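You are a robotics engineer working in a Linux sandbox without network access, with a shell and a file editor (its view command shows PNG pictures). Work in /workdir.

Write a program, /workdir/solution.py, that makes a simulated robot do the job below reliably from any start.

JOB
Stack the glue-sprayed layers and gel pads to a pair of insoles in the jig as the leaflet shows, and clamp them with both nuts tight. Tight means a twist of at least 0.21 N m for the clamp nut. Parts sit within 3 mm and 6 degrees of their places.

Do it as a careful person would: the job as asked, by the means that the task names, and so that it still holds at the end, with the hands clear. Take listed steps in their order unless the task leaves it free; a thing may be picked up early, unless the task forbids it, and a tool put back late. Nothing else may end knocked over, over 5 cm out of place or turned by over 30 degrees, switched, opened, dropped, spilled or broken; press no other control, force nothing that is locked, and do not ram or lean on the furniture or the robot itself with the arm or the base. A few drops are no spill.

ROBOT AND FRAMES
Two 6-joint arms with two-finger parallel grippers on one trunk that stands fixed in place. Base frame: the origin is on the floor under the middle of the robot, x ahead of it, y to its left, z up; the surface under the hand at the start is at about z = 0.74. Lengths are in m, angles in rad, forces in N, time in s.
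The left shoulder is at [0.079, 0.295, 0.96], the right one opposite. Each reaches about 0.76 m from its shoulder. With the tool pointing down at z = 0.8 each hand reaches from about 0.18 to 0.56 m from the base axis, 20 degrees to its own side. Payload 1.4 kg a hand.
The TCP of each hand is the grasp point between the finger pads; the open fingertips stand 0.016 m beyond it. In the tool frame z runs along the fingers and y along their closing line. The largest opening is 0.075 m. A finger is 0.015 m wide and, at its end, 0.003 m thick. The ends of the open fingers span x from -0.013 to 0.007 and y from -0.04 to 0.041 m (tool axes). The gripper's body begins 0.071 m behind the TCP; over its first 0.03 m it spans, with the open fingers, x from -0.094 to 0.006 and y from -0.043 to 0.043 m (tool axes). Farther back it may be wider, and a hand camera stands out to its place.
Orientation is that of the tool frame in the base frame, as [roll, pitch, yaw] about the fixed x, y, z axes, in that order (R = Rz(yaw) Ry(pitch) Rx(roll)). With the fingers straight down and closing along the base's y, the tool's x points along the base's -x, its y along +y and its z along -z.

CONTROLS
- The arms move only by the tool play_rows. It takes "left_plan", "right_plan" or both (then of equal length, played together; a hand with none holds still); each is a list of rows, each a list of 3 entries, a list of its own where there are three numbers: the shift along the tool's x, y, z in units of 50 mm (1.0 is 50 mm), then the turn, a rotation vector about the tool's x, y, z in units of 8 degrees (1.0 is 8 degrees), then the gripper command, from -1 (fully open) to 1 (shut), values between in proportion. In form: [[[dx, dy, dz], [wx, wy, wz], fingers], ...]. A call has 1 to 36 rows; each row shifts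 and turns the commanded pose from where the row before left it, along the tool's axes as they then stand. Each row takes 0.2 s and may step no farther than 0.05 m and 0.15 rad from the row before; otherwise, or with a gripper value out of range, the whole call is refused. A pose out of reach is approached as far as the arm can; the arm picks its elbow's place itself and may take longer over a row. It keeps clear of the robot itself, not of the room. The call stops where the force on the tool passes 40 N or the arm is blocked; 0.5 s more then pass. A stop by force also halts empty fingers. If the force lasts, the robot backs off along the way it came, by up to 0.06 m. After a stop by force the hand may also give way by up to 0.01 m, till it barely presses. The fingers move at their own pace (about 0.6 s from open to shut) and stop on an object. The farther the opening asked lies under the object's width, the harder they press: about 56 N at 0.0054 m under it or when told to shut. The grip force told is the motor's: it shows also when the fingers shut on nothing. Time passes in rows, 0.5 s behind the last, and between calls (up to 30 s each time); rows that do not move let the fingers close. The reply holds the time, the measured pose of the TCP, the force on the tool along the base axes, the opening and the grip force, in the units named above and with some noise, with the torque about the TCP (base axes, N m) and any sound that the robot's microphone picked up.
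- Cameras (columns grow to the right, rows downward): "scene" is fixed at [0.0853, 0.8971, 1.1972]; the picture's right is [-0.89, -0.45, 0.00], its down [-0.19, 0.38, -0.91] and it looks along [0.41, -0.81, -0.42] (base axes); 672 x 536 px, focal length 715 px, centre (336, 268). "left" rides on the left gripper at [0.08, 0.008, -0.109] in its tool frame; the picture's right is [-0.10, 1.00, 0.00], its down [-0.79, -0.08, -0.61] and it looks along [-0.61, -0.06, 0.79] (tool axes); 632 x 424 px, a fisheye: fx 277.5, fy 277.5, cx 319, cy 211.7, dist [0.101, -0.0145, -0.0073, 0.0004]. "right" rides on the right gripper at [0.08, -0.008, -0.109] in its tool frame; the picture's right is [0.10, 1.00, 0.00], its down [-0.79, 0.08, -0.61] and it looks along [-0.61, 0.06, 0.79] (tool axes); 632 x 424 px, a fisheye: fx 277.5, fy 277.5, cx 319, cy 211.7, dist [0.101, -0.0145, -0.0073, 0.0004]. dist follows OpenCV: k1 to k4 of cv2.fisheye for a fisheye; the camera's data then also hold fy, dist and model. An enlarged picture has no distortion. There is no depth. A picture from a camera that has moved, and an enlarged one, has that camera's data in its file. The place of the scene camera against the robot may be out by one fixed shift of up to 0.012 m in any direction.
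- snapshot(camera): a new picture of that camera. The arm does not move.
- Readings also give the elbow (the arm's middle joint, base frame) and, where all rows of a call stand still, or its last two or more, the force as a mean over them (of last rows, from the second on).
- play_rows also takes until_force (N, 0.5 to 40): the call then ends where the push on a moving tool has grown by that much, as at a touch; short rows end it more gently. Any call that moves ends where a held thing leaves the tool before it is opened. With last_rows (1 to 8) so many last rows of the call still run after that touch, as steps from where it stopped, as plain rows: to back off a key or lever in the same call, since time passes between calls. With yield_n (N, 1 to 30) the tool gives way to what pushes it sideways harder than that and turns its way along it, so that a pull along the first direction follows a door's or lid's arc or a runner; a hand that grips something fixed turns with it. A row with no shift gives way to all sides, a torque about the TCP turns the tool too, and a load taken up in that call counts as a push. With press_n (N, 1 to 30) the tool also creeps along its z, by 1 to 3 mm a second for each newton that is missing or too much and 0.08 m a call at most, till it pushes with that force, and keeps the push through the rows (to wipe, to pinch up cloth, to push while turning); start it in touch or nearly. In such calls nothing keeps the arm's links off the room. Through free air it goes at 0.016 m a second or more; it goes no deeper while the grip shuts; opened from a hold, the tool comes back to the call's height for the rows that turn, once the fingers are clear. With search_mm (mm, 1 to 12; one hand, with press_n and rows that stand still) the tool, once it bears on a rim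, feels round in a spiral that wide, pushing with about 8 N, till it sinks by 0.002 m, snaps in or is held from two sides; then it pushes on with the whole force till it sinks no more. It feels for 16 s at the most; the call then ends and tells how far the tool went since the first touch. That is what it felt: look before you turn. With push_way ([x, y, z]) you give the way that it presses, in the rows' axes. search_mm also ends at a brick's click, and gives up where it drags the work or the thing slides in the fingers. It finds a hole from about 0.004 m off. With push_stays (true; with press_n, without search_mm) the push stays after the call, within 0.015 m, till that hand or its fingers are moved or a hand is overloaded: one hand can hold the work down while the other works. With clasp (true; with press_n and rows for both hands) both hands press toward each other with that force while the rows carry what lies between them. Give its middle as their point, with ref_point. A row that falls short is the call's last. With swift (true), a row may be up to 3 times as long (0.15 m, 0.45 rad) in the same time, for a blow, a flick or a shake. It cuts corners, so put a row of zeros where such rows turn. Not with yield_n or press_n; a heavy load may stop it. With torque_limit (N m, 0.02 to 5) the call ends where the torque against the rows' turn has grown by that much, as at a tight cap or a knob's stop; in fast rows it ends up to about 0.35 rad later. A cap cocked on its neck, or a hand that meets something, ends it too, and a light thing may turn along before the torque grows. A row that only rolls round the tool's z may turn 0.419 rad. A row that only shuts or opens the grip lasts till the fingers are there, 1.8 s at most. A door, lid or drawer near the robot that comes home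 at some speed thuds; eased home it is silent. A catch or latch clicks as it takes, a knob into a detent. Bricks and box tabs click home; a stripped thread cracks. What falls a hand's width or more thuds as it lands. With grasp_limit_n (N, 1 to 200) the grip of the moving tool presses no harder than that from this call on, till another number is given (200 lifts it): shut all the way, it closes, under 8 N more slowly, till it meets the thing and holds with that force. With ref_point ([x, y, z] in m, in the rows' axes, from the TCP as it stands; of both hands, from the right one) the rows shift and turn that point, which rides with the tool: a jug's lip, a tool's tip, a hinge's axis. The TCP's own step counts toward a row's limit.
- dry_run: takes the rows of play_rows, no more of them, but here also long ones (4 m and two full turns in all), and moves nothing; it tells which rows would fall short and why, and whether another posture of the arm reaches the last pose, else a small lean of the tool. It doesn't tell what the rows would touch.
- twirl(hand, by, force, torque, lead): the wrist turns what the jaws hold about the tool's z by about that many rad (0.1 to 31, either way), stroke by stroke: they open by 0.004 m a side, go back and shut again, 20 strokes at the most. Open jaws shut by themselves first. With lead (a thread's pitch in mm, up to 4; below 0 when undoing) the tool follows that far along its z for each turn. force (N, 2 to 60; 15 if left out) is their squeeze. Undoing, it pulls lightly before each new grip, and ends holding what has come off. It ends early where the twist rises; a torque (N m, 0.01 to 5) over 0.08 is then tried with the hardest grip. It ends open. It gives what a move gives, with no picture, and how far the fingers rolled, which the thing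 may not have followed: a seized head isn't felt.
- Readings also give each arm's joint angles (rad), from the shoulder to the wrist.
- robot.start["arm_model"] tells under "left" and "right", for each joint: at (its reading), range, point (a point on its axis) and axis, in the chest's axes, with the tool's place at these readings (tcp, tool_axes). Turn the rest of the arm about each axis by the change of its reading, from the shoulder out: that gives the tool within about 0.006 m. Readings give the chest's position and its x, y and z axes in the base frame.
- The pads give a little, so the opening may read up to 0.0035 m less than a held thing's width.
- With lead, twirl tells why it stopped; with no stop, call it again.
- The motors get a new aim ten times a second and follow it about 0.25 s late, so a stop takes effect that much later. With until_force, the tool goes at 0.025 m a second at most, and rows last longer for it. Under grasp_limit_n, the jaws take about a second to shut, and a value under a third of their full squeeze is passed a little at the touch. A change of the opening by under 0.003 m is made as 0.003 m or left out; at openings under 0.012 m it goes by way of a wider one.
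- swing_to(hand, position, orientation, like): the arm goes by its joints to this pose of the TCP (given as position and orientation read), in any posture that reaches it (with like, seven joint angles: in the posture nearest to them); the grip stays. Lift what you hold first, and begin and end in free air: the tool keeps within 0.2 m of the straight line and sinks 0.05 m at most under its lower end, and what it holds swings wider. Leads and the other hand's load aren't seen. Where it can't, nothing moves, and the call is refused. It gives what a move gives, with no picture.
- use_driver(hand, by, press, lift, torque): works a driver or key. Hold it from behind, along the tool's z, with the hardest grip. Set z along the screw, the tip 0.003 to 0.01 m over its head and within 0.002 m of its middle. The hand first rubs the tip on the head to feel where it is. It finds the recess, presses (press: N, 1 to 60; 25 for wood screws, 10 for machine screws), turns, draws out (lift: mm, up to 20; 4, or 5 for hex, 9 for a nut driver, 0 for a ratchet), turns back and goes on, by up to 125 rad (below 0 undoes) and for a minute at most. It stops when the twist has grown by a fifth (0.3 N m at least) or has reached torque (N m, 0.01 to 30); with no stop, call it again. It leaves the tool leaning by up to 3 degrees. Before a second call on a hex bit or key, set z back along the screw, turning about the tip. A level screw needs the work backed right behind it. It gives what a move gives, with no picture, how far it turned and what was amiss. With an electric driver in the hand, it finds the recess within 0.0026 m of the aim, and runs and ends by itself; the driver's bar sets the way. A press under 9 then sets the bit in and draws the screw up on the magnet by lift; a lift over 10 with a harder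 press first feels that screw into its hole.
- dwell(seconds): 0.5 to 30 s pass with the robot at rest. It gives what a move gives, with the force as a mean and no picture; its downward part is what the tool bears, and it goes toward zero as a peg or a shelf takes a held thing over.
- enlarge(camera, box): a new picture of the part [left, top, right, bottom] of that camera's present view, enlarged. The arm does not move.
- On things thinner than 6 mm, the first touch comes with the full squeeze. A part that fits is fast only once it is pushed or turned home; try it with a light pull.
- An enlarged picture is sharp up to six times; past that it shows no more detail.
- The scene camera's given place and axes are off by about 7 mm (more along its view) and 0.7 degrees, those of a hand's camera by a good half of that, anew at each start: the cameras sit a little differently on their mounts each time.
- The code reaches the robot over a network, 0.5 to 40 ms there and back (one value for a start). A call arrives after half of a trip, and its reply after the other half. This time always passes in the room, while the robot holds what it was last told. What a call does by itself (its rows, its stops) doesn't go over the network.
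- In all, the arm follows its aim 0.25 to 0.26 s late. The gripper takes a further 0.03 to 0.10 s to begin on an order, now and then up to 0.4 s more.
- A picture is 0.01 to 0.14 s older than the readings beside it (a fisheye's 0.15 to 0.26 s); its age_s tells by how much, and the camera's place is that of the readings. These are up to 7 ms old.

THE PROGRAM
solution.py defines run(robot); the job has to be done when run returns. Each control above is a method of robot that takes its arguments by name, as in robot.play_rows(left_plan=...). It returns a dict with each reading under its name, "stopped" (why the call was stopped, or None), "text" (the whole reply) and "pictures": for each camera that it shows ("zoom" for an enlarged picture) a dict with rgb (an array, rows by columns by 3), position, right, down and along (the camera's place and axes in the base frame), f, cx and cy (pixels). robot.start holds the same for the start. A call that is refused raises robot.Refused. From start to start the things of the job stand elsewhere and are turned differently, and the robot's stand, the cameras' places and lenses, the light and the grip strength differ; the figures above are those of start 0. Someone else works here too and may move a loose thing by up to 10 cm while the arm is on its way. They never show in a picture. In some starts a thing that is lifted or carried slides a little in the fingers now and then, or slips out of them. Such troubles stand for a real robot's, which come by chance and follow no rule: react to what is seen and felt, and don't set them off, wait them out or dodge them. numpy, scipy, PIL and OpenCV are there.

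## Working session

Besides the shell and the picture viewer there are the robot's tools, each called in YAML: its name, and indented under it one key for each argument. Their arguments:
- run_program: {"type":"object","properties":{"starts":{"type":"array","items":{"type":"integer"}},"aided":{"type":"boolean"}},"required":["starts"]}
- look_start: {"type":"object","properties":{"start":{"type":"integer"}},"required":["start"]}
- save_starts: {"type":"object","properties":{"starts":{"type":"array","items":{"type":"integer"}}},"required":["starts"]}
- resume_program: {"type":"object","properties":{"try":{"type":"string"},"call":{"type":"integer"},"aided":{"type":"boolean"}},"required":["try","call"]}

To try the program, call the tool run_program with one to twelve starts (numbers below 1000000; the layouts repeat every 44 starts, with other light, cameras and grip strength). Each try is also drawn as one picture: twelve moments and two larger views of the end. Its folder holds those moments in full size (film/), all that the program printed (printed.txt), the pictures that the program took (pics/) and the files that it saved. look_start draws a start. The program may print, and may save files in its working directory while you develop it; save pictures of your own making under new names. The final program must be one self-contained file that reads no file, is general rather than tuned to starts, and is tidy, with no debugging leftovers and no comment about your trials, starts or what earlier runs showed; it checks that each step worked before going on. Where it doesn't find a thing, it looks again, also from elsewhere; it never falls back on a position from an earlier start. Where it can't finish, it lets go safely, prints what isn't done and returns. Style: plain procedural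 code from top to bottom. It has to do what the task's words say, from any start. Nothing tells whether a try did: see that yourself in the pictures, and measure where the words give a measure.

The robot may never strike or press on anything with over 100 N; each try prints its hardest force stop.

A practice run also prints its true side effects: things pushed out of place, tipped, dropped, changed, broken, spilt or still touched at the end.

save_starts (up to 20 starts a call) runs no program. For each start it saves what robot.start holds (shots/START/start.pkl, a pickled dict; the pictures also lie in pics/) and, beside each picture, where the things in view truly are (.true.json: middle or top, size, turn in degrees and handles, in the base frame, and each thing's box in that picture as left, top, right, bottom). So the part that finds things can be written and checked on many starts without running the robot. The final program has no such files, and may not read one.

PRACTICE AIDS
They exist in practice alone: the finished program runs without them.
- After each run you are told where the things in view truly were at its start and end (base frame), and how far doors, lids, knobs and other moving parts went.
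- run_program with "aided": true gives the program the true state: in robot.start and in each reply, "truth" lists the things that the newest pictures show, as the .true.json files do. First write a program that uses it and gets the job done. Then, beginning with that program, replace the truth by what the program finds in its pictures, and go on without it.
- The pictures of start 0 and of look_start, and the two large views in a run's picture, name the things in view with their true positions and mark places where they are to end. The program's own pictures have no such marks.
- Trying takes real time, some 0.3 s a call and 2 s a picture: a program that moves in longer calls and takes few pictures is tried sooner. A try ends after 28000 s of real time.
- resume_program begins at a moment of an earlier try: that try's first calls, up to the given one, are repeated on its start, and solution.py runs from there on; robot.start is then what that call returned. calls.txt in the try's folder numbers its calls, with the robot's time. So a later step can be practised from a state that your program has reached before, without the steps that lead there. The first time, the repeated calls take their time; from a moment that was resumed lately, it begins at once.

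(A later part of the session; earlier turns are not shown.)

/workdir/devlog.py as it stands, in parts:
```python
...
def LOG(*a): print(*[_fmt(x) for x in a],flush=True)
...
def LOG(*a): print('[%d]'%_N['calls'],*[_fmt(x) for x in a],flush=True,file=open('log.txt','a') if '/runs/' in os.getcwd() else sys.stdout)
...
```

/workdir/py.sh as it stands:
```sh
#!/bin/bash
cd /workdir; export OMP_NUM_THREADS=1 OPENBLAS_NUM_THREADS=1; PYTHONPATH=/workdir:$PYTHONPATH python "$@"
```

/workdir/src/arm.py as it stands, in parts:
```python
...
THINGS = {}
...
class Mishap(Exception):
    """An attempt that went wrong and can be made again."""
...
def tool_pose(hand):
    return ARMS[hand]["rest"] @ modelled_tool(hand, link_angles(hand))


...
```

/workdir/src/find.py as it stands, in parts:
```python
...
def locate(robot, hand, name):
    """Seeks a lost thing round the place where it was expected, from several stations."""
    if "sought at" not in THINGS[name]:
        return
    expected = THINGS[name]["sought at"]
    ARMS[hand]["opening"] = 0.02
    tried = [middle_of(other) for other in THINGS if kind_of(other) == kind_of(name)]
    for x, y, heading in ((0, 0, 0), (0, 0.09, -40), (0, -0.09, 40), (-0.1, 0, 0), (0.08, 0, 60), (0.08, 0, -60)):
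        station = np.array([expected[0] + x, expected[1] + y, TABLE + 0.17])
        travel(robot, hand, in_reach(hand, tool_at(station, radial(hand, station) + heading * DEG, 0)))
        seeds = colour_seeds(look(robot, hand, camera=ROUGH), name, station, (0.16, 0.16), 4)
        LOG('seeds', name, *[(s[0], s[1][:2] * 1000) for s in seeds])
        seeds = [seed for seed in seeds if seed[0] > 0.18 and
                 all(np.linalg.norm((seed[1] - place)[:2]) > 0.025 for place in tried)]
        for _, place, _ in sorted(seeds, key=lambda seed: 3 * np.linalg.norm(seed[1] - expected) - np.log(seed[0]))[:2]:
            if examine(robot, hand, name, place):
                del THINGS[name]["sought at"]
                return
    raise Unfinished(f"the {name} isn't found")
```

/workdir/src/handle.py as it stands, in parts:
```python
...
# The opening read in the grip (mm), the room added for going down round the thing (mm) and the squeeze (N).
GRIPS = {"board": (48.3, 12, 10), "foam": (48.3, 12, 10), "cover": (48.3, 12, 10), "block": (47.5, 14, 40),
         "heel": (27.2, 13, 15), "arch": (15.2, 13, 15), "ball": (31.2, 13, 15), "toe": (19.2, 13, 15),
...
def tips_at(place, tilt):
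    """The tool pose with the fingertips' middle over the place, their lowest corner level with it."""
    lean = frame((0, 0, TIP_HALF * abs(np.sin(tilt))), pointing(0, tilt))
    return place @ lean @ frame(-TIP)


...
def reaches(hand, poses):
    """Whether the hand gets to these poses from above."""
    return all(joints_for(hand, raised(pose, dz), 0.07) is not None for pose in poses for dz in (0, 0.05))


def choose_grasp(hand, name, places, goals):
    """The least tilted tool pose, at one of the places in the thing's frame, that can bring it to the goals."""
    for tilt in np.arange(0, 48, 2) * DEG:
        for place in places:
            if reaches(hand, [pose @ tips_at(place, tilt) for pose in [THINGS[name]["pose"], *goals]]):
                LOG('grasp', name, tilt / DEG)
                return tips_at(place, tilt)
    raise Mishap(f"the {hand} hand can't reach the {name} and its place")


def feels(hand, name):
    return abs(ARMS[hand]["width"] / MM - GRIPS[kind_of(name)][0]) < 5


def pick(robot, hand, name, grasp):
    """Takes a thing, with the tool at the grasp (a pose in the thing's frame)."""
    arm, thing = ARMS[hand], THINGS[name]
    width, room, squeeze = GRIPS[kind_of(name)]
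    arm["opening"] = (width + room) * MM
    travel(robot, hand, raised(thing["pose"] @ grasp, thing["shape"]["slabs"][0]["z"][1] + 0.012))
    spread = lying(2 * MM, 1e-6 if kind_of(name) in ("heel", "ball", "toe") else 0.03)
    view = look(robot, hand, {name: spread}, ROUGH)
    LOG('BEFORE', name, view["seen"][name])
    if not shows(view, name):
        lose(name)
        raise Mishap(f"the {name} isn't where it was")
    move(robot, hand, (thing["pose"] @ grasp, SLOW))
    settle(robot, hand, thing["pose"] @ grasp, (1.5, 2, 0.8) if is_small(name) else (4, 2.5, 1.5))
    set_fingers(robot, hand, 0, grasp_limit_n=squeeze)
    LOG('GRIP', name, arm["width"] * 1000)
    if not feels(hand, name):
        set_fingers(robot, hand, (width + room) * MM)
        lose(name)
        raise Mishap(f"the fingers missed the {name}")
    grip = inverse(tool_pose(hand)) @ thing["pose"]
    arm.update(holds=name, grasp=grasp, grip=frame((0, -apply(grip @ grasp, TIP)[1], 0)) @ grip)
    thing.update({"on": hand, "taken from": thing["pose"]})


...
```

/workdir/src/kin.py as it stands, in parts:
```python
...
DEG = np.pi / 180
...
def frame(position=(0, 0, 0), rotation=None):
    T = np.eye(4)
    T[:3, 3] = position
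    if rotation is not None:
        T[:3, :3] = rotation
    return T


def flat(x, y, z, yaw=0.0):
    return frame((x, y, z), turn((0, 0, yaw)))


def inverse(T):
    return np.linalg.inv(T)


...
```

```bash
        return holding_at(hand, pitched(top @ frame((ahead * MM, 0, height * MM)), -bore / 2 * MM, pitch * DEG) @ turned)

    travel(robot, hand, pose(-3.5, 12, lean))
    check_load(robot, hand)
    move(robot, hand, (pose(-3.5, 3, lean), SLOW))
    check_load(robot, hand)
    settle(robot, hand, pose(-3.5, 2, lean), (1.3, 1.2, 2.5))
    for steps in ([(-3.5, 0, lean, 0, 0), (-3.5, -1.5, lean, 0, 0.5), (-3.5, -1.6, lean, 0, 0.8)],
                  [(0, -1.5, lean, 1.4, 1.4)] * 2,
                  [(0, -2, pitch, 0.8, 1.4) for pitch in np.linspace(lean, 0, 7)[1:]],
                  [(0, height, 0, 0, 1) for height in np.linspace(-3, -depth, 5)]):
        bear(robot, hand, [(pose(*stop), top[:3, :3] @ [ahead, 0, -down]) for *stop, ahead, down in steps])
        LOG('slip', offset(name, top))
    off = offset(name, top)
    if np.hypot(*off[:2]) > 3.5 or off[2] > -0.55 * depth:
        raise Mishap(f"the {name} hasn't gone over the stud")


def take_bar(robot, hand, goals):
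    """Takes the bar by its middle; returns the one of the goals (either way round) that the grasp leads to."""
    bar = THINGS["bar"]
    if bar["pose"][:3, 0] @ (bar["pose"][:3, 3] - ARM_BASE[hand]) < 0:
        bar["pose"] = bar["pose"] @ flat(0, 0, 0, np.pi)
    pick(robot, hand, "bar", choose_grasp(hand, "bar", [flat(0, 0, 1.5 * MM)], goals))


def lay_bar(robot, hand, name):
    top = facing(hand, raised(THINGS["jig"]["pose"], STUD_TOP * MM), 2)
    turned = flat(0, 0, 0, -SIDE[hand] * np.pi / 2)
    goal = raised(top @ turned, (LEVEL["bar"] - STUD_TOP) * MM)
    if ARMS[hand]["holds"] != name:
        take_bar(robot, hand, [frame((0.008, 0, 0)) @ goal])
    slip_on(robot, hand, top, turned, BAR_HOLE, 12, STUD_TOP - LEVEL["bar"])
    let_go(robot, hand, "jig")
    THINGS[name]["pose"] = goal
    rise(robot, hand)
    view = look(robot, hand, {name: loose(1 * MM, 0.02)})
    LOG('PLACED', name, offset(name, goal), view["seen"][name])


def round_nut(name, heading, tilt):
    """The tool pose that has the head of a nut between the fingertips."""
    return tool_at(middle_of(name), heading, tilt) @ frame((0, 0, -8.5 * MM))


def on_flats(name, heading):
    """The nearest heading at which the fingers meet two flats of an upright nut."""
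    return heading + wrap(12 * (yaw_of(THINGS[name]["pose"]) - heading)) / 12


def stroke_range(hand):
    """A tilt, and the headings between which the hand can turn a nut on its stud at that tilt."""
    top = stud_top(hand)
    ranges = []
    for tilt in np.arange(0, 34, 4) * DEG:
        ends = []
        for way in (-1, 1):
            headings = radial(hand, top) + way * np.arange(0, 100, 5) * DEG
            free = [reaches(hand, [tool_at(top + [0.004, 0, 0.003], heading, tilt)]) for heading in headings]
            ends.append(headings[max(np.argmin(free + [False]) - 1, 0)])
        ranges.append((ends[1] - ends[0] - 2 * tilt, tilt, *ends))
    return max(ranges)[1:]


def start_nut(robot, hand, name):
    """Sets a nut on its stud."""
    nut, (tilt, low, high) = THINGS[name], stroke_range(hand)
    if ARMS[hand]["holds"] != name:
        nut["pose"] = flat(*nut["pose"][:3, 3], on_flats(name, radial(hand, middle_of(name))))
        pick(robot, hand, name, inverse(nut["pose"]) @ round_nut(name, yaw_of(nut["pose"]), tilt))
    slip_on(robot, hand, flat(*stud_top(hand), 0.35 * low + 0.65 * high), np.eye(4), NUT_BORE, 16, 8)


def circle(robot, hand, name, heading, tilt, **options):
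    """Takes the tool round the axis of a nut on its stud to the heading."""
    start = heading_of(tool_pose(hand))
    start = radial(hand, stud_top(hand)) + wrap(start - radial(hand, stud_top(hand)))
    middle = frame(np.r_[stud_top(hand)[:2] - middle_of(name)[:2], 0])
    headings = np.linspace(start, heading, int(abs(heading - start) / 0.13) + 2)[1:]
    path = [link_angles(hand)] + [reached_by(hand, middle @ round_nut(name, each, tilt)) for each in headings]
    return play(robot, {hand: lead(hand, path)}, **options)


def regrip(robot, hand, name, heading, tilt):
    """Lets go of a nut on its stud and takes it again, with the hardest grip, at about the heading."""
    arm, nut = ARMS[hand], THINGS[name]
    if arm["holds"]:
        let_go(robot, hand, "jig", 15)
    swing(robot, hand, at_rest(hand, link_angles(hand)))
    nut["pose"] = flat(*stud_top(hand)[:2], nut["pose"][2, 3], yaw_of(nut["pose"]))
    circle(robot, hand, name, on_flats(name, heading), tilt)
    view = look(robot, hand, {name: np.array([1e-4, 1e-4, 1 * MM, 1e-6, 1e-6, 0.03])}, ROUGH)
    settle(robot, hand, round_nut(name, on_flats(name, heading_of(tool_pose(hand))), tilt), (2, 2.5, 1.5))
    set_fingers(robot, hand, 0, grasp_limit_n=200)
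    LOG('REGRIP', view["seen"][name], (nut["pose"][2, 3] - TABLE) * 1000, arm["width"] * 1000, heading_of(tool_pose(hand)) / DEG)
    arm.update(holds=name, grip=inverse(tool_pose(hand)) @ nut["pose"])
    nut["on"] = hand


def tighten(robot, hand, name, tilt):
    """Turns the gripped nut on in small steps; returns whether it bears the full twist."""
    heading = heading_of(tool_pose(hand))
    for _ in range(20):
        here, there = [reached_by(hand, round_nut(name, heading - step, tilt)) for step in (0, 0.03)]
        twist = play(robot, {hand: [ARMS[hand]["command"] + there - here] * 2})[hand + "_moment"][2]
        heading -= 0.03
        LOG('twist', twist, heading_of(tool_pose(hand)) / DEG, ARMS[hand]["width"] * 1000)
        if twist > 0.65:
            return True
    return False


def fit_nut(robot, hand, name):
    """Sets a nut on its stud, runs it down stroke by stroke and tightens it."""
    start_nut(robot, hand, name)
    tilt, low, high = stroke_range(hand)
    LOG('range', tilt / DEG, low / DEG, high / DEG)
    for _ in range(40):
        try:
            circle(robot, hand, name, low, tilt, torque_limit=0.15)
        except Mishap:
            regrip(robot, hand, name, (low + high) / 2 + 0.3, tilt)
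            if tighten(robot, hand, name, tilt):
                break
        regrip(robot, hand, name, high - 15 * DEG, tilt)
    else:
        raise Unfinished(f"the {name} doesn't come tight")
    let_go(robot, hand, "jig", 15)


def stand_nut(robot, hand, name, spot):
    """Stands a nut upright at the spot."""
    nut = THINGS[name]
    if ARMS[hand]["holds"] != name:
        lean = lean_of(name)
        if lean < 7 * DEG:
            heading = on_flats(name, radial(hand, middle_of(name)) / 2)
        else:
            heading = np.arctan2(-nut["pose"][1, 2], -nut["pose"][0, 2])
        nut["pose"] = pitched(flat(*middle_of(name), heading), 0, lean) @ frame((0, 0, -HEAD_MIDDLE))
        tilts = [tilt for tilt in np.arange(-20, 46, 5) * DEG if reaches(hand, [round_nut(name, heading, tilt)])]
        if not tilts:
            raise Mishap(f"the {hand} hand can't reach the {name}")
        tilt = min(tilts, key=lambda tilt: abs(tilt - lean))
        LOG('nut grasp', heading / DEG, tilt / DEG, lean / DEG)
        pick(robot, hand, name, inverse(nut["pose"]) @ round_nut(name, heading, tilt))
    for lean in np.arange(0, 100, 5) * DEG:
        height = max(BOSS_WIDTH / 2 * np.sin(lean), NUT_WIDTH / 2 * np.sin(lean) - BOSS_HEIGHT * np.cos(lean))
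        pose = pitched(flat(*spot + [0, 0, height * MM]), 0, lean)
        if reaches(hand, [holding_at(hand, pose)]) and holding_at(hand, pose)[0, 2] > -np.sin(27 * DEG):
            break
    LOG('nut lean left', lean / DEG)
    put_down(robot, hand, pose)
    THINGS[name]["pose"] = flat(*nut["pose"][:2, 3], spot[2])
    move(robot, hand, (raised(tool_pose(hand), 0.03), EASY))
    view = look(robot, hand, {name: lying(2 * MM, 0.05)})
    LOG('STOOD', name, view["seen"][name], (nut["pose"][:3, 3] - spot) * 1000)
    if not shows(view, name, 0.6):
        lose(name)
        raise Mishap(f"the {name} doesn't stand upright")


def right_nut(robot, hand, name):
    """Stands a tipped nut upright on the emptied tray."""
    if ARMS[hand]["holds"] or lean_of(name) > 7 * DEG:
        stand_nut(robot, hand, name, apply(THINGS[hand + " tray"]["pose"], (-0.19, -0.04 * SIDE[hand], TRAY_TOP * MM)))


# ---------------------------------------------------------------- bringing the jig into reach and back

def set_aside(robot, hand, name):
    """Moves the bar or a nut from the jig's way to the table beside a tray."""
    tray = THINGS[hand + " tray"]["pose"]
    if name == "bar":
        spot = tray @ frame((-0.11, 0.26 * SIDE[hand], 0))
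        if ARMS[hand]["holds"] != name:
            take_bar(robot, hand, [spot])
        put_down(robot, hand, spot)
    elif ARMS[hand]["holds"] or abs(middle_of(name)[1] - THINGS["jig"]["pose"][1, 3]) < 0.15:
        stand_nut(robot, hand, name, apply(tray, (-0.2, 0.2 * SIDE[hand], 0)))


def haul(robot, way):
    """Moves both hands, and the jig with them, along the way; each pushes as hard as it takes to keep up."""
    starts = {hand: tool_pose(hand) for hand in HANDS}
    forces = {hand: 4.0 for hand in HANDS}
    shares = np.linspace(0, 1, int(np.linalg.norm(way) / 0.004) + 2)[1:]
    for part in np.array_split(shares, len(shares) // 6 + 1) + [shares[-1:]]:
        play(robot, {hand: bearing(hand, [(frame(share * way) @ starts[hand], forces[hand] * unit(way)) for share in part])
                     for hand in HANDS})
        gone = {hand: apply(tool_pose(hand), TIP) - apply(starts[hand], TIP) for hand in HANDS}
        LOG('haul', part[-1] * way * 1000, {hand: gone[hand] * 1000 for hand in HANDS}, forces)
        for hand in HANDS:
            forces[hand] = np.clip(forces[hand] + 100 * (part[-1] * way - gone[hand]) @ unit(way), 0, 14)
    shift_thing("jig", frame((gone["left"] + gone["right"]) * [0.5, 0.5, 0]))


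def refind_jig(robot):
    """Measures where the jig has got to."""
    for hand in HANDS:
        rise(robot, hand)
    stand_by(robot, "right")
    travel(robot, "left", in_reach("left", tool_at(THINGS["jig"]["pose"][:3, 3] + [-0.02, 0.12, 0.14], -30 * DEG, 15 * DEG)))
    view, names = take_view(robot, "left"), carried_by("jig")
    fit([view], THINGS, [name for name in THINGS if name not in names], {}, ROUGH, (7, 4, 3))
    for spread in ([0.03, 0.02, 0, 0, 0, 0.12], [0.005, 0.005, 0, 0, 0, 0.03]):
        shift_thing("jig", search([view], THINGS, names, THINGS["jig"]["pose"], spread)[0])
    seen = fit([view], THINGS, list(THINGS), {"jig": lying(0.005, 0.05)}, ROUGH)[0]
    LOG('JIG AT', THINGS["jig"]["pose"][:2, 3] * 1000, yaw_of(THINGS["jig"]["pose"]) / DEG, seen["jig"])
    SHOW(view)
    if matched({name: seen[name] for name in names}) < 0.5:
        raise Unfinished("the jig isn't found")
    return view


def pull_jig(robot, place):
    """Draws the empty jig toward the robot by an outer stud or pin on each side."""
    jig, rods = THINGS["jig"], THINGS["jig"]["shape"]["rods"]
    way = place - jig["pose"][:3, 3]
    for hand in HANDS:
        tops = apply(jig["pose"], rods[:, [0, 1, 4]])
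        top = tops[np.argmax(tops @ [-0.2, SIDE[hand], 0])]
        hold = inverse(jig["pose"]) @ flat(*top - [0, 0, 0.014], radial(hand, top))
        grasp = choose_grasp(hand, "jig", [hold], [frame(way) @ jig["pose"]])
        ARMS[hand]["opening"] = 0.03
        travel(robot, hand, raised(jig["pose"] @ grasp, 0.025))
        look(robot, hand, camera=ROUGH)
        move(robot, hand, (jig["pose"] @ grasp, SLOW))
        settle(robot, hand, jig["pose"] @ grasp, (2, 2, 3))
        set_fingers(robot, hand, 0, grasp_limit_n=30)
        LOG('GRIP rod', ARMS[hand]["width"] * 1000)
    haul(robot, way)
    play(robot, {hand: rows_between(hand, ARMS[hand]["command"], at_rest(hand, link_angles(hand))) for hand in HANDS})
    for hand in HANDS:
        set_fingers(robot, hand, 0.03)
    refind_jig(robot)


def push_jig(robot, place):
    """Pushes the jig away by its near edge, with the fingertips of both hands."""
    square = THINGS["jig"]["pose"] @ flat(0, 0, 0, wrap(4 * yaw_of(THINGS["jig"]["pose"])) / 4 - yaw_of(THINGS["jig"]["pose"]))
    way = place - square[:3, 3]
    for hand in HANDS:
        ARMS[hand]["opening"] = 0.015
        edge = tips_at(square @ frame((-0.121, 0.092 * SIDE[hand], 1.5 * MM)), 35 * DEG)
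        travel(robot, hand, frame((-0.012, 0, 0.02)) @ edge)
        look(robot, hand, camera=ROUGH)
        move(robot, hand, (frame((-0.008, 0, 0)) @ edge, SLOW), (edge, SLOW))
    haul(robot, way)
    move_hands(robot, {hand: [(frame((-0.015, 0, 0.005)) @ tool_pose(hand), SLOW)] for hand in HANDS})
    refind_jig(robot)


def working_place():
    """Where in its lane the jig has to stand for the hands to work on all of it from above."""
    x, y, z = THINGS["jig"]["pose"][:3, 3]
    across = abs(y) + ARM_BASE["left"][1] - STUD_Y * MM
    near = ARM_BASE["left"][0] + np.sqrt(0.485 ** 2 - across ** 2)
    return np.array([x if x < near + 0.015 else max(near, x - 0.13), y, z])


# ---------------------------------------------------------------- the job

def recover(robot, hand):
    """After a mishap, finds out whether the hand still has its load."""
    name = ARMS[hand]["holds"]
    note_reply(robot.dwell(seconds=1))
    if name and not feels(hand, name):
        ARMS[hand]["holds"] = None
        lose(name)


def do(robot, step, hand, name):
    """Does one step with one thing, trying again after a mishap."""
    stand_by(robot, "left" if hand == "right" else "right")
    for _ in range(4):
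        try:
            locate(robot, hand, name)
            step(robot, hand, name)
            CHECK(name)
            return
        except Mishap as mishap:
            print(f"Trying again: {mishap}")
            LOG('MISHAP', mishap)
            recover(robot, hand)
    raise Unfinished(f"the {name} isn't in place")


def make_room(robot):
    jig = THINGS["jig"]["pose"][:3, 3]
    for name, form, y in (("bar", bar_shape(), 0), ("left nut", nut_shape(), 0.17), ("right nut", nut_shape(), -0.14)):
        THINGS[name] = {"shape": form, "pose": frame(jig + [-0.19, y, 0])}
        lose(name)
    place = working_place()
    if place[0] < jig[0]:
        for hand, name in (("left", "left nut"), ("right", "right nut"), ("right", "bar")):
            do(robot, set_aside, hand, name)
        pull_jig(robot, place)
        CHECK('pulled')


def assemble(robot):
    for kind in ("board", "foam", "arch", "heel", "toe", "ball", "cover", "block"):
        for hand in HANDS:
            if THINGS[f"{hand} {kind}"]["on"] not in ("jig", hand + " foam"):
                do(robot, lay_pad if kind in PAD_SIZE else lay_sole, hand, f"{hand} {kind}")
    if THINGS["bar"]["on"] != "jig":
        do(robot, lay_bar, "right", "bar")
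    for hand in HANDS:
        if THINGS[hand + " nut"]["on"] != "jig":
            do(robot, right_nut, hand, hand + " nut")
            do(robot, fit_nut, hand, hand + " nut")
E
echo "kin cam shapes edges arm look survey move find handle steps" > src/order.txt
cat > exp/r.py <<'E'
def run(robot):
    robot=Counted(robot)
    try:
        survey(robot);CHECK('survey')
        home=THINGS['jig']['pose'][:3,3].copy()
        make_room(robot)
        assemble(robot)
        if home[0]-THINGS['jig']['pose'][0,3]>0.02: push_jig(robot,home)
        for h in HANDS: stand_by(robot,h)
    except (Unfinished,Mishap) as e:
        print('UNFINISHED',e);LOG('UNFINISHED',e)
E
cat > /tmp/k.py <<'E'
from dev import *
for s in (0,3,10,17,21,22,26,28):
    v=RESTORE(f'runs/020_start{s}/st/v033.pkl')
    THINGS['bar']={'shape':bar_shape(),'pose':np.eye(4),'on':None}
    print(s,[(round(a,2),(b[:2]*1000).round(),round(c/DEG)) for a,b,c in colour_seeds(v,'bar',THINGS['jig']['pose'][:3,3]-[.18,0,0],(.16,.16),2)])
    p=working_place();shift_thing('jig',frame(p-THINGS['jig']['pose'][:3,3]))
    print('   ',p,[np.array(stroke_range(h))/DEG for h in HANDS])
    for h in HANDS:
        n=h+' block';x,y,yaw=np.multiply(WAIST,(MM,SIDE[h]*MM,SIDE[h]*DEG))
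        try: choose_grasp(h,n,[flat(x,y,.004,yaw+b) for b in (0,np.pi)],[seat(n)@frame((.008,0,0))])
        except Mishap as e: print(e)
v=RESTORE(f'runs/020_start0/st/v014.pkl')
for k in THICK: print(k,[(round(a,2),((b-middle_of('left '+k))[:2]*1000).round()) for a,b,c in colour_seeds(RESTORE('runs/020_start0/st/v016.pkl'),'left '+k,middle_of('left '+k),(.16,.16),3)])
E
./py.sh /tmp/k.py
```

```text
0 [(0.42, array([366.,  50.]), 272), (0.37, array([368.,  26.]), 272)]
    [0.469 0.064 0.739] [array([   0.   , -113.102,   76.898]), array([  8.   , -62.559, 127.441])]
[33] grasp left block 0.00
the right hand can't reach the right block and its place
3 [(0.41, array([349.,  61.]), 86), (0.38, array([347.,  37.]), 86)]
    [0.474 0.055 0.739] [array([   4.   , -113.605,   76.395]), array([ 12.  , -63.15, 126.85])]
[33] grasp left block 0.00
the right hand can't reach the right block and its place
10 [(0.43, array([364.,   7.]), 265), (0.38, array([362., -17.]), 265)]
    [0.5   0.007 0.739] [array([   8.   , -118.219,   71.781]), array([  8.   , -69.969, 120.031])]
[33] grasp left block 4.00
[33] grasp right block 2.00
17 [(0.4, array([490., -42.]), 90), (0.36, array([490., -68.]), 272)]
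    [ 0.526 -0.022  0.739] [array([  20.   , -105.401,   54.599]), array([ 12.   , -74.637, 115.363])]
the left hand can't reach the left block and its place
[33] grasp right block 4.00
21 [(0.43, array([368.,  50.]), 276), (0.39, array([370.,  26.]), 276)]
    [0.469 0.064 0.739] [array([   0.   , -113.118,   76.882]), array([  8.  , -62.58, 127.42])]
[33] grasp left block 0.00
the right hand can't reach the right block and its place
22 [(0.41, array([448.,  -9.]), 104), (0.37, array([442.,  15.]), 104)]
    [0.494 0.019 0.739] [array([   0.   , -117.673,   72.327]), array([  4.   , -68.903, 121.097])]
[33] grasp left block 0.00
[33] grasp right block 0.00
26 [(0.4, array([469., -52.]), 279), (0.37, array([465., -28.]), 279)]
    [ 0.535 -0.028  0.739] [array([ 24.  , -95.61,  49.39]), array([  8.   , -75.579, 114.421])]
the left hand can't reach the left block and its place
[33] grasp right block 0.00
28 [(0.42, array([352.,  54.]), 279), (0.37, array([356.,  30.]), 279)]
    [0.469 0.064 0.739] [array([   0.   , -112.929,   77.071]), array([  8. , -62.3, 127.7])]
[33] grasp left block 0.00
the right hand can't reach the right block and its place
board [(0.14, array([-8., -8.])), (0.13, array([-34.,  10.])), (0.12, array([-88., -34.]))]
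foam [(0.4, array([ 2., -4.])), (0.22, array([74.,  0.])), (0.19, array([-26., -10.]))]
cover [(0.35, array([2., 2.])), (0.27, array([-22.,   0.])), (0.26, array([24., 14.]))]
block [(0.24, array([-4.,  0.])), (0.21, array([-132.,   92.])), (0.19, array([-128.,  116.]))]
heel [(0.7, array([ 0., -4.])), (0.2, array([ -2., -50.])), (0.18, array([-82., -22.]))]
arch [(0.15, array([-4., -6.])), (0.14, array([ -4., -52.])), (0.1, array([ 62., -34.]))]
ball [(0.47, array([0., 0.])), (0.38, array([ -30., -160.])), (0.23, array([66., 62.]))]
toe [(0.3, array([ 0., -2.])), (0.17, array([ 0., 42.])), (0.09, array([-74.,  32.]))]
```

```bash
cd /workdir && python - <<'E'
s=open('src/handle.py').read()
a=s.index('def choose_grasp');b=s.index('def feels')
s=s[:a]+'''def choose_grasp(hand, name, places, goals):
    """The least tilted tool pose, at one of the places in the thing's frame, that can bring it to the goals.

    Also returns the twist that the closing fingers have to give the thing where the wrist doesn't turn far enough.
    """
    for angle in np.array([0, 6, -6, 12, -12, 18, -18]) * DEG:
        for tilt in np.arange(0, 48, 2) * DEG:
            for place in places:
                twist, grasp = place @ flat(0, 0, 0, angle) @ inverse(place), tips_at(place, tilt)
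                if reaches(hand, [pose @ grasp for pose in [THINGS[name]["pose"] @ twist, *goals]]):
                    LOG('grasp', name, tilt / DEG, angle / DEG)
                    return grasp, twist
    raise Mishap(f"the {hand} hand can't reach the {name} and its place")


'''+s[b:]
s=s.replace('def pick(robot, hand, name, grasp):','def pick(robot, hand, name, grasp, twist=np.eye(4)):')
s=s.replace('thing["pose"] @ grasp','thing["pose"] @ twist @ grasp').replace('grip = inverse(tool_pose(hand)) @ thing["pose"]\n','grip = inverse(tool_pose(hand)) @ thing["pose"] @ twist\n')
s=s.replace('(47.5, 14, 40)','(47.5, 18, 40)')
open('src/handle.py','w').write(s)
s=open('src/steps.py').read()
s=s.replace(', choose_grasp(',', *choose_grasp(').replace('[frame(way) @ jig["pose"]])','[frame(way) @ jig["pose"]])[0]')
open('src/steps.py','w').write(s)
s=open('src/find.py').read()
s=s.replace('seed[0] > 0.18','seed[0] > 0.1')
open('src/find.py','w').write(s)
E
./py.sh /tmp/k.py | grep block; python build.py exp/r.py
```

```text
[33] grasp left block 0.00 0.00
[33] grasp right block 6.00 12.00
[33] grasp left block 0.00 0.00
[33] grasp right block 8.00 12.00
[33] grasp left block 4.00 0.00
[33] grasp right block 2.00 0.00
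[33] grasp left block 10.00 -6.00
[33] grasp right block 4.00 0.00
[33] grasp left block 0.00 0.00
[33] grasp right block 4.00 6.00
[33] grasp left block 0.00 0.00
[33] grasp right block 0.00 0.00
[33] grasp left block 12.00 -12.00
[33] grasp right block 0.00 0.00
[33] grasp left block 0.00 0.00
[33] grasp right block 6.00 12.00
block [(0.24, array([-4.,  0.])), (0.21, array([-132.,   92.])), (0.19, array([-128.,  116.]))]
```

run_program:
  starts: [15,3,22,26]

```text
start 15: the program ran to its end; ended at 688 s after 353 calls; force stops 0; side effects: none; picture: runs/033_start15/film.png
truly, at the start (base frame, m): lay-up jig middle [0.495, 0.01, 0.772], turned -90.0 degrees; left-foot fibre board middle [0.543, 0.223, 0.758], turned -86.0 degrees; left-foot cut-out foam layer middle [0.537, 0.323, 0.759], turned -86.0 degrees; left-foot top cover middle [0.531, 0.423, 0.758], turned -86.0 degrees; left-foot press block middle [0.378, 0.257, 0.756], turned 4.0 degrees; heel gel pad middle [0.401, 0.434, 0.758], turned -86.0 degrees; arch gel pad middle [0.333, 0.439, 0.758], turned -86.0 degrees; ball gel pad middle [0.331, 0.389, 0.758], turned -86.0 degrees; toe gel pad middle [0.401, 0.387, 0.758], turned -86.0 degrees; right-foot fibre board middle [0.521, -0.191, 0.758], turned -90.0 degrees; right-foot cut-out foam layer middle [0.521, -0.291, 0.759], turned -90.0 degrees; right-foot top cover middle [0.521, -0.391, 0.758], turned -90.0 degrees; right-foot press block middle [0.359, -0.236, 0.756], turned 180.0 degrees; heel gel pad middle [0.393, -0.41, 0.758], turned -90.0 degrees; arch gel pad middle [0.325, -0.42, 0.758], turned -90.0 degrees; ball gel pad middle [0.32, -0.37, 0.758], turned -90.0 degrees
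truly, at the end (base frame, m): lay-up jig middle [0.479, 0.01, 0.772], turned -89.0 degrees; left-foot fibre board middle [0.478, 0.062, 0.755], turned -90.0 degrees; left-foot cut-out foam layer middle [0.478, 0.063, 0.759], turned -89.0 degrees; left-foot top cover middle [0.518, 0.421, 0.758], turned -84.0 degrees; left-foot press block middle [0.378, 0.257, 0.756], turned 4.0 degrees; heel gel pad middle [0.412, 0.054, 0.759], turned -89.0 degrees; arch gel pad middle [0.463, 0.062, 0.759], turned -89.0 degrees; ball gel pad middle [0.513, 0.064, 0.759], turned -82.0 degrees; toe gel pad middle [0.551, 0.062, 0.761], turned -88.0 degrees; right-foot fibre board middle [0.479, -0.042, 0.755], turned -90.0 degrees; right-foot cut-out foam layer middle [0.478, -0.043, 0.759], turned -90.0 degrees; right-foot top cover middle [0.521, -0.391, 0.758], turned -90.0 degrees; right-foot press block middle [0.359, -0.236, 0.756], turned 180.0 degrees; heel gel pad middle [0.412, -0.035, 0.759], turned -84.0 degrees; arch gel pad middle [0.464, -0.043, 0.759], turned -89.0 degrees; ball gel pad middle [0.514, -0.043, 0.759], turned -79.0 degrees
Trying again: stopped in row 13 (right hand): the held thing left the tool; the commanded pose is now the measured one
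Trying again: stopped in row 10 (left hand): the held thing left the tool; the commanded pose is now the measured one
Trying again: the left cover isn't where it was
Trying again: the left hand can't reach the left cover and its place
Trying again: the left hand can't reach the left cover and its place
UNFINISHED the left cover isn't in place

start 3: the program ran to its end; ended at 1506 s after 825 calls; force stops 0; side effects: layup nut1 is still touched; picture: runs/033_start3/film.png
truly, at the start (base frame, m): lay-up jig middle [0.545, 0.06, 0.772], turned -90.0 degrees; left-foot fibre board middle [0.593, 0.264, 0.758], turned -89.0 degrees; left-foot cut-out foam layer middle [0.59, 0.364, 0.759], turned -89.0 degrees; left-foot top cover middle [0.588, 0.464, 0.758], turned -89.0 degrees; left-foot press block middle [0.429, 0.304, 0.756], turned 1.0 degrees; heel gel pad middle [0.459, 0.479, 0.758], turned -89.0 degrees; arch gel pad middle [0.39, 0.488, 0.758], turned -89.0 degrees; ball gel pad middle [0.387, 0.438, 0.758], turned -89.0 degrees; toe gel pad middle [0.457, 0.432, 0.758], turned -89.0 degrees; right-foot fibre board middle [0.571, -0.141, 0.758], turned -90.0 degrees; right-foot cut-out foam layer middle [0.571, -0.241, 0.759], turned -90.0 degrees; right-foot top cover middle [0.571, -0.341, 0.758], turned -90.0 degrees; right-foot press block middle [0.409, -0.185, 0.756], turned -180.0 degrees; heel gel pad middle [0.443, -0.36, 0.758], turned -90.0 degrees; arch gel pad middle [0.375, -0.37, 0.758], turned -90.0 degrees; ball gel pad middle [0.37, -0.32, 0.758], turned -90.0 degrees
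truly, at the end (base frame, m): lay-up jig middle [0.498, 0.059, 0.772], turned -90.0 degrees; left-foot fibre board middle [0.497, 0.111, 0.756], turned -91.0 degrees; left-foot cut-out foam layer middle [0.497, 0.111, 0.76], turned -90.0 degrees; left-foot top cover middle [0.497, 0.111, 0.764], turned -90.0 degrees; left-foot press block middle [0.497, 0.111, 0.772], turned -90.0 degrees; right-foot fibre board middle [0.497, 0.007, 0.755], turned -90.0 degrees; right-foot cut-out foam layer middle [0.497, 0.007, 0.759], turned -90.0 degrees; right-foot top cover middle [0.497, 0.007, 0.766], turned -90.0 degrees; right-foot press block middle [0.498, 0.007, 0.774], turned -90.0 degrees; arch gel pad middle [0.483, 0.007, 0.759], turned -90.0 degrees; ball gel pad middle [0.533, 0.007, 0.759], turned -91.0 degrees; toe gel pad middle [0.57, 0.009, 0.759], turned -91.0 degrees; clamp bar middle [0.498, 0.06, 0.793], turned -90.0 degrees; clamp nut middle [0.498, 0.162, 0.793], turned -131.0 degrees; clamp nut middle [0.505, -0.036, 0.818], turned -169.0 degrees; left-foot layer board middle [0.524, 0.356, 0.748], turned -89.0 degrees
Trying again: stopped in row 9 (right hand): the held thing left the tool; the commanded pose is now the measured one
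Trying again: stopped in row 7 (left hand): the held thing left the tool; the commanded pose is now the measured one
Trying again: stopped in row 7 (right hand): the held thing left the tool; the commanded pose is now the measured one
Trying again: the bar hasn't gone over the stud
Trying again: the right nut hasn't gone over the stud
Trying again: the right nut hasn't gone over the stud
Trying again: the right nut hasn't gone over the stud
Trying again: the right nut hasn't gone over the stud
UNFINISHED the right nut isn't in place

start 22: the program ran to its end; ended at 2651 s after 1419 calls; force stops 1, the hardest at 40 N; side effects: layup jig is still touched; picture: runs/033_start22/film.png
truly, at the start (base frame, m): lay-up jig middle [0.595, 0.01, 0.772], turned -90.0 degrees; left-foot fibre board middle [0.627, 0.209, 0.758], turned -91.0 degrees; left-foot cut-out foam layer middle [0.629, 0.309, 0.759], turned -91.0 degrees; left-foot top cover middle [0.63, 0.409, 0.758], turned -91.0 degrees; left-foot press block middle [0.465, 0.256, 0.756], turned -1.0 degrees; heel gel pad middle [0.502, 0.43, 0.758], turned -91.0 degrees; arch gel pad middle [0.434, 0.441, 0.758], turned -91.0 degrees; ball gel pad middle [0.429, 0.391, 0.758], turned -91.0 degrees; toe gel pad middle [0.498, 0.383, 0.758], turned -91.0 degrees; right-foot fibre board middle [0.617, -0.212, 0.758], turned -95.0 degrees; right-foot cut-out foam layer middle [0.609, -0.312, 0.759], turned -95.0 degrees; right-foot top cover middle [0.601, -0.412, 0.758], turned -95.0 degrees; right-foot press block middle [0.452, -0.244, 0.756], turned 175.0 degrees; heel gel pad middle [0.472, -0.42, 0.758], turned -95.0 degrees; arch gel pad middle [0.403, -0.425, 0.758], turned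 -95.0 degrees; ball gel pad middle [0.402, -0.375, 0.758], turned -95.0 degrees
truly, at the end (base frame, m): lay-up jig middle [0.472, 0.051, 0.772], turned -93.0 degrees; left-foot fibre board middle [0.474, 0.102, 0.755], turned -93.0 degrees; left-foot cut-out foam layer middle [0.474, 0.103, 0.759], turned -92.0 degrees; left-foot top cover middle [0.474, 0.103, 0.763], turned -92.0 degrees; left-foot press block middle [0.474, 0.102, 0.772], turned -93.0 degrees; right-foot fibre board middle [0.468, -0.002, 0.755], turned -93.0 degrees; right-foot cut-out foam layer middle [0.468, -0.002, 0.759], turned -93.0 degrees; right-foot top cover middle [0.47, -0.002, 0.767], turned -93.0 degrees; right-foot press block middle [0.471, -0.001, 0.776], turned -93.0 degrees; clamp bar middle [0.454, 0.056, 0.801], turned -103.0 degrees; clamp nut middle [0.477, 0.154, 0.792], turned 40.0 degrees; clamp nut middle [0.481, -0.095, 0.748], turned 148.0 degrees; left-foot layer board middle [0.565, 0.32, 0.748], turned -93.0 degrees; right-foot layer board middle [0.544, -0.301, 0.748], turned -95.0 degrees; lay-up leaflet middle [0.847, -0.068, 0.873], turned -91.0 degrees; work t-shirt middle [0.753, 0.631, 0.788], its own corners (two of the hem, then the upper outer ends) [[0.761, 0.537, 0.748], [0.734, 0.642, 0.746], [0.882, 0.551, 0.756], [0.693, 0.562, 0.745]], the middle of its top edge [0.785, 0.742, 0.748], 12% lying open
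Trying again: the right nut isn't where it was
Trying again: the bar isn't where it was
Trying again: the fingers missed the bar
Trying again: stopped in row 4 (left hand): the held thing left the tool; the commanded pose is now the measured one
Trying again: the right hand doesn't reach [ 0.5  -0.08  0.88]
Trying again: the right nut isn't where it was
Trying again: stopped in row 1 (right hand): the force on the tool passed its limit at 40 N (the readings are from after the stop); the commanded pose is now the measured one
Trying again: the right nut isn't where it was
UNFINISHED the right nut isn't in place

start 26: the program ran to its end; ended at 683 s after 349 calls; force stops 0; side effects: none; picture: runs/033_start26/film.png
truly, at the start (base frame, m): lay-up jig middle [0.645, -0.04, 0.772], turned -90.0 degrees; left-foot fibre board middle [0.697, 0.169, 0.758], turned -86.0 degrees; left-foot cut-out foam layer middle [0.691, 0.269, 0.759], turned -86.0 degrees; left-foot top cover middle [0.685, 0.369, 0.758], turned -86.0 degrees; left-foot press block middle [0.532, 0.203, 0.756], turned 4.0 degrees; heel gel pad middle [0.555, 0.379, 0.758], turned -86.0 degrees; arch gel pad middle [0.487, 0.385, 0.758], turned -86.0 degrees; ball gel pad middle [0.485, 0.335, 0.758], turned -86.0 degrees; toe gel pad middle [0.555, 0.332, 0.758], turned -86.0 degrees; right-foot fibre board middle [0.671, -0.241, 0.758], turned -90.0 degrees; right-foot cut-out foam layer middle [0.671, -0.341, 0.759], turned -90.0 degrees; right-foot top cover middle [0.671, -0.441, 0.758], turned -90.0 degrees; right-foot press block middle [0.509, -0.286, 0.756], turned 180.0 degrees; heel gel pad middle [0.543, -0.46, 0.758], turned -90.0 degrees; arch gel pad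 middle [0.475, -0.47, 0.758], turned -90.0 degrees; ball gel pad middle [0.47, -0.42, 0.758], turned -90.0 degrees
truly, at the end (base frame, m): lay-up jig middle [0.513, -0.037, 0.772], turned -90.0 degrees; left-foot fibre board middle [0.512, 0.015, 0.755], turned -90.0 degrees; left-foot cut-out foam layer middle [0.512, 0.016, 0.759], turned -90.0 degrees; left-foot top cover middle [0.685, 0.369, 0.758], turned -86.0 degrees; left-foot press block middle [0.532, 0.203, 0.756], turned 4.0 degrees; heel gel pad middle [0.446, 0.008, 0.759], turned -90.0 degrees; arch gel pad middle [0.498, 0.016, 0.759], turned -91.0 degrees; ball gel pad middle [0.485, 0.335, 0.758], turned -86.0 degrees; toe gel pad middle [0.555, 0.332, 0.758], turned -86.0 degrees; right-foot fibre board middle [0.511, -0.089, 0.755], turned -90.0 degrees; right-foot cut-out foam layer middle [0.512, -0.089, 0.759], turned -91.0 degrees; right-foot top cover middle [0.671, -0.441, 0.758], turned -90.0 degrees; right-foot press block middle [0.509, -0.286, 0.756], turned 180.0 degrees; heel gel pad middle [0.543, -0.461, 0.758], turned -91.0 degrees; arch gel pad middle [0.495, -0.088, 0.762], turned -93.0 degrees; ball gel pad middle [0.47, -0.42, 0.758], turned -90.0 degrees
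Trying again: the right heel doesn't sit right in the fingers
Trying again: the right heel isn't where it was
UNFINISHED the right heel isn't found
```

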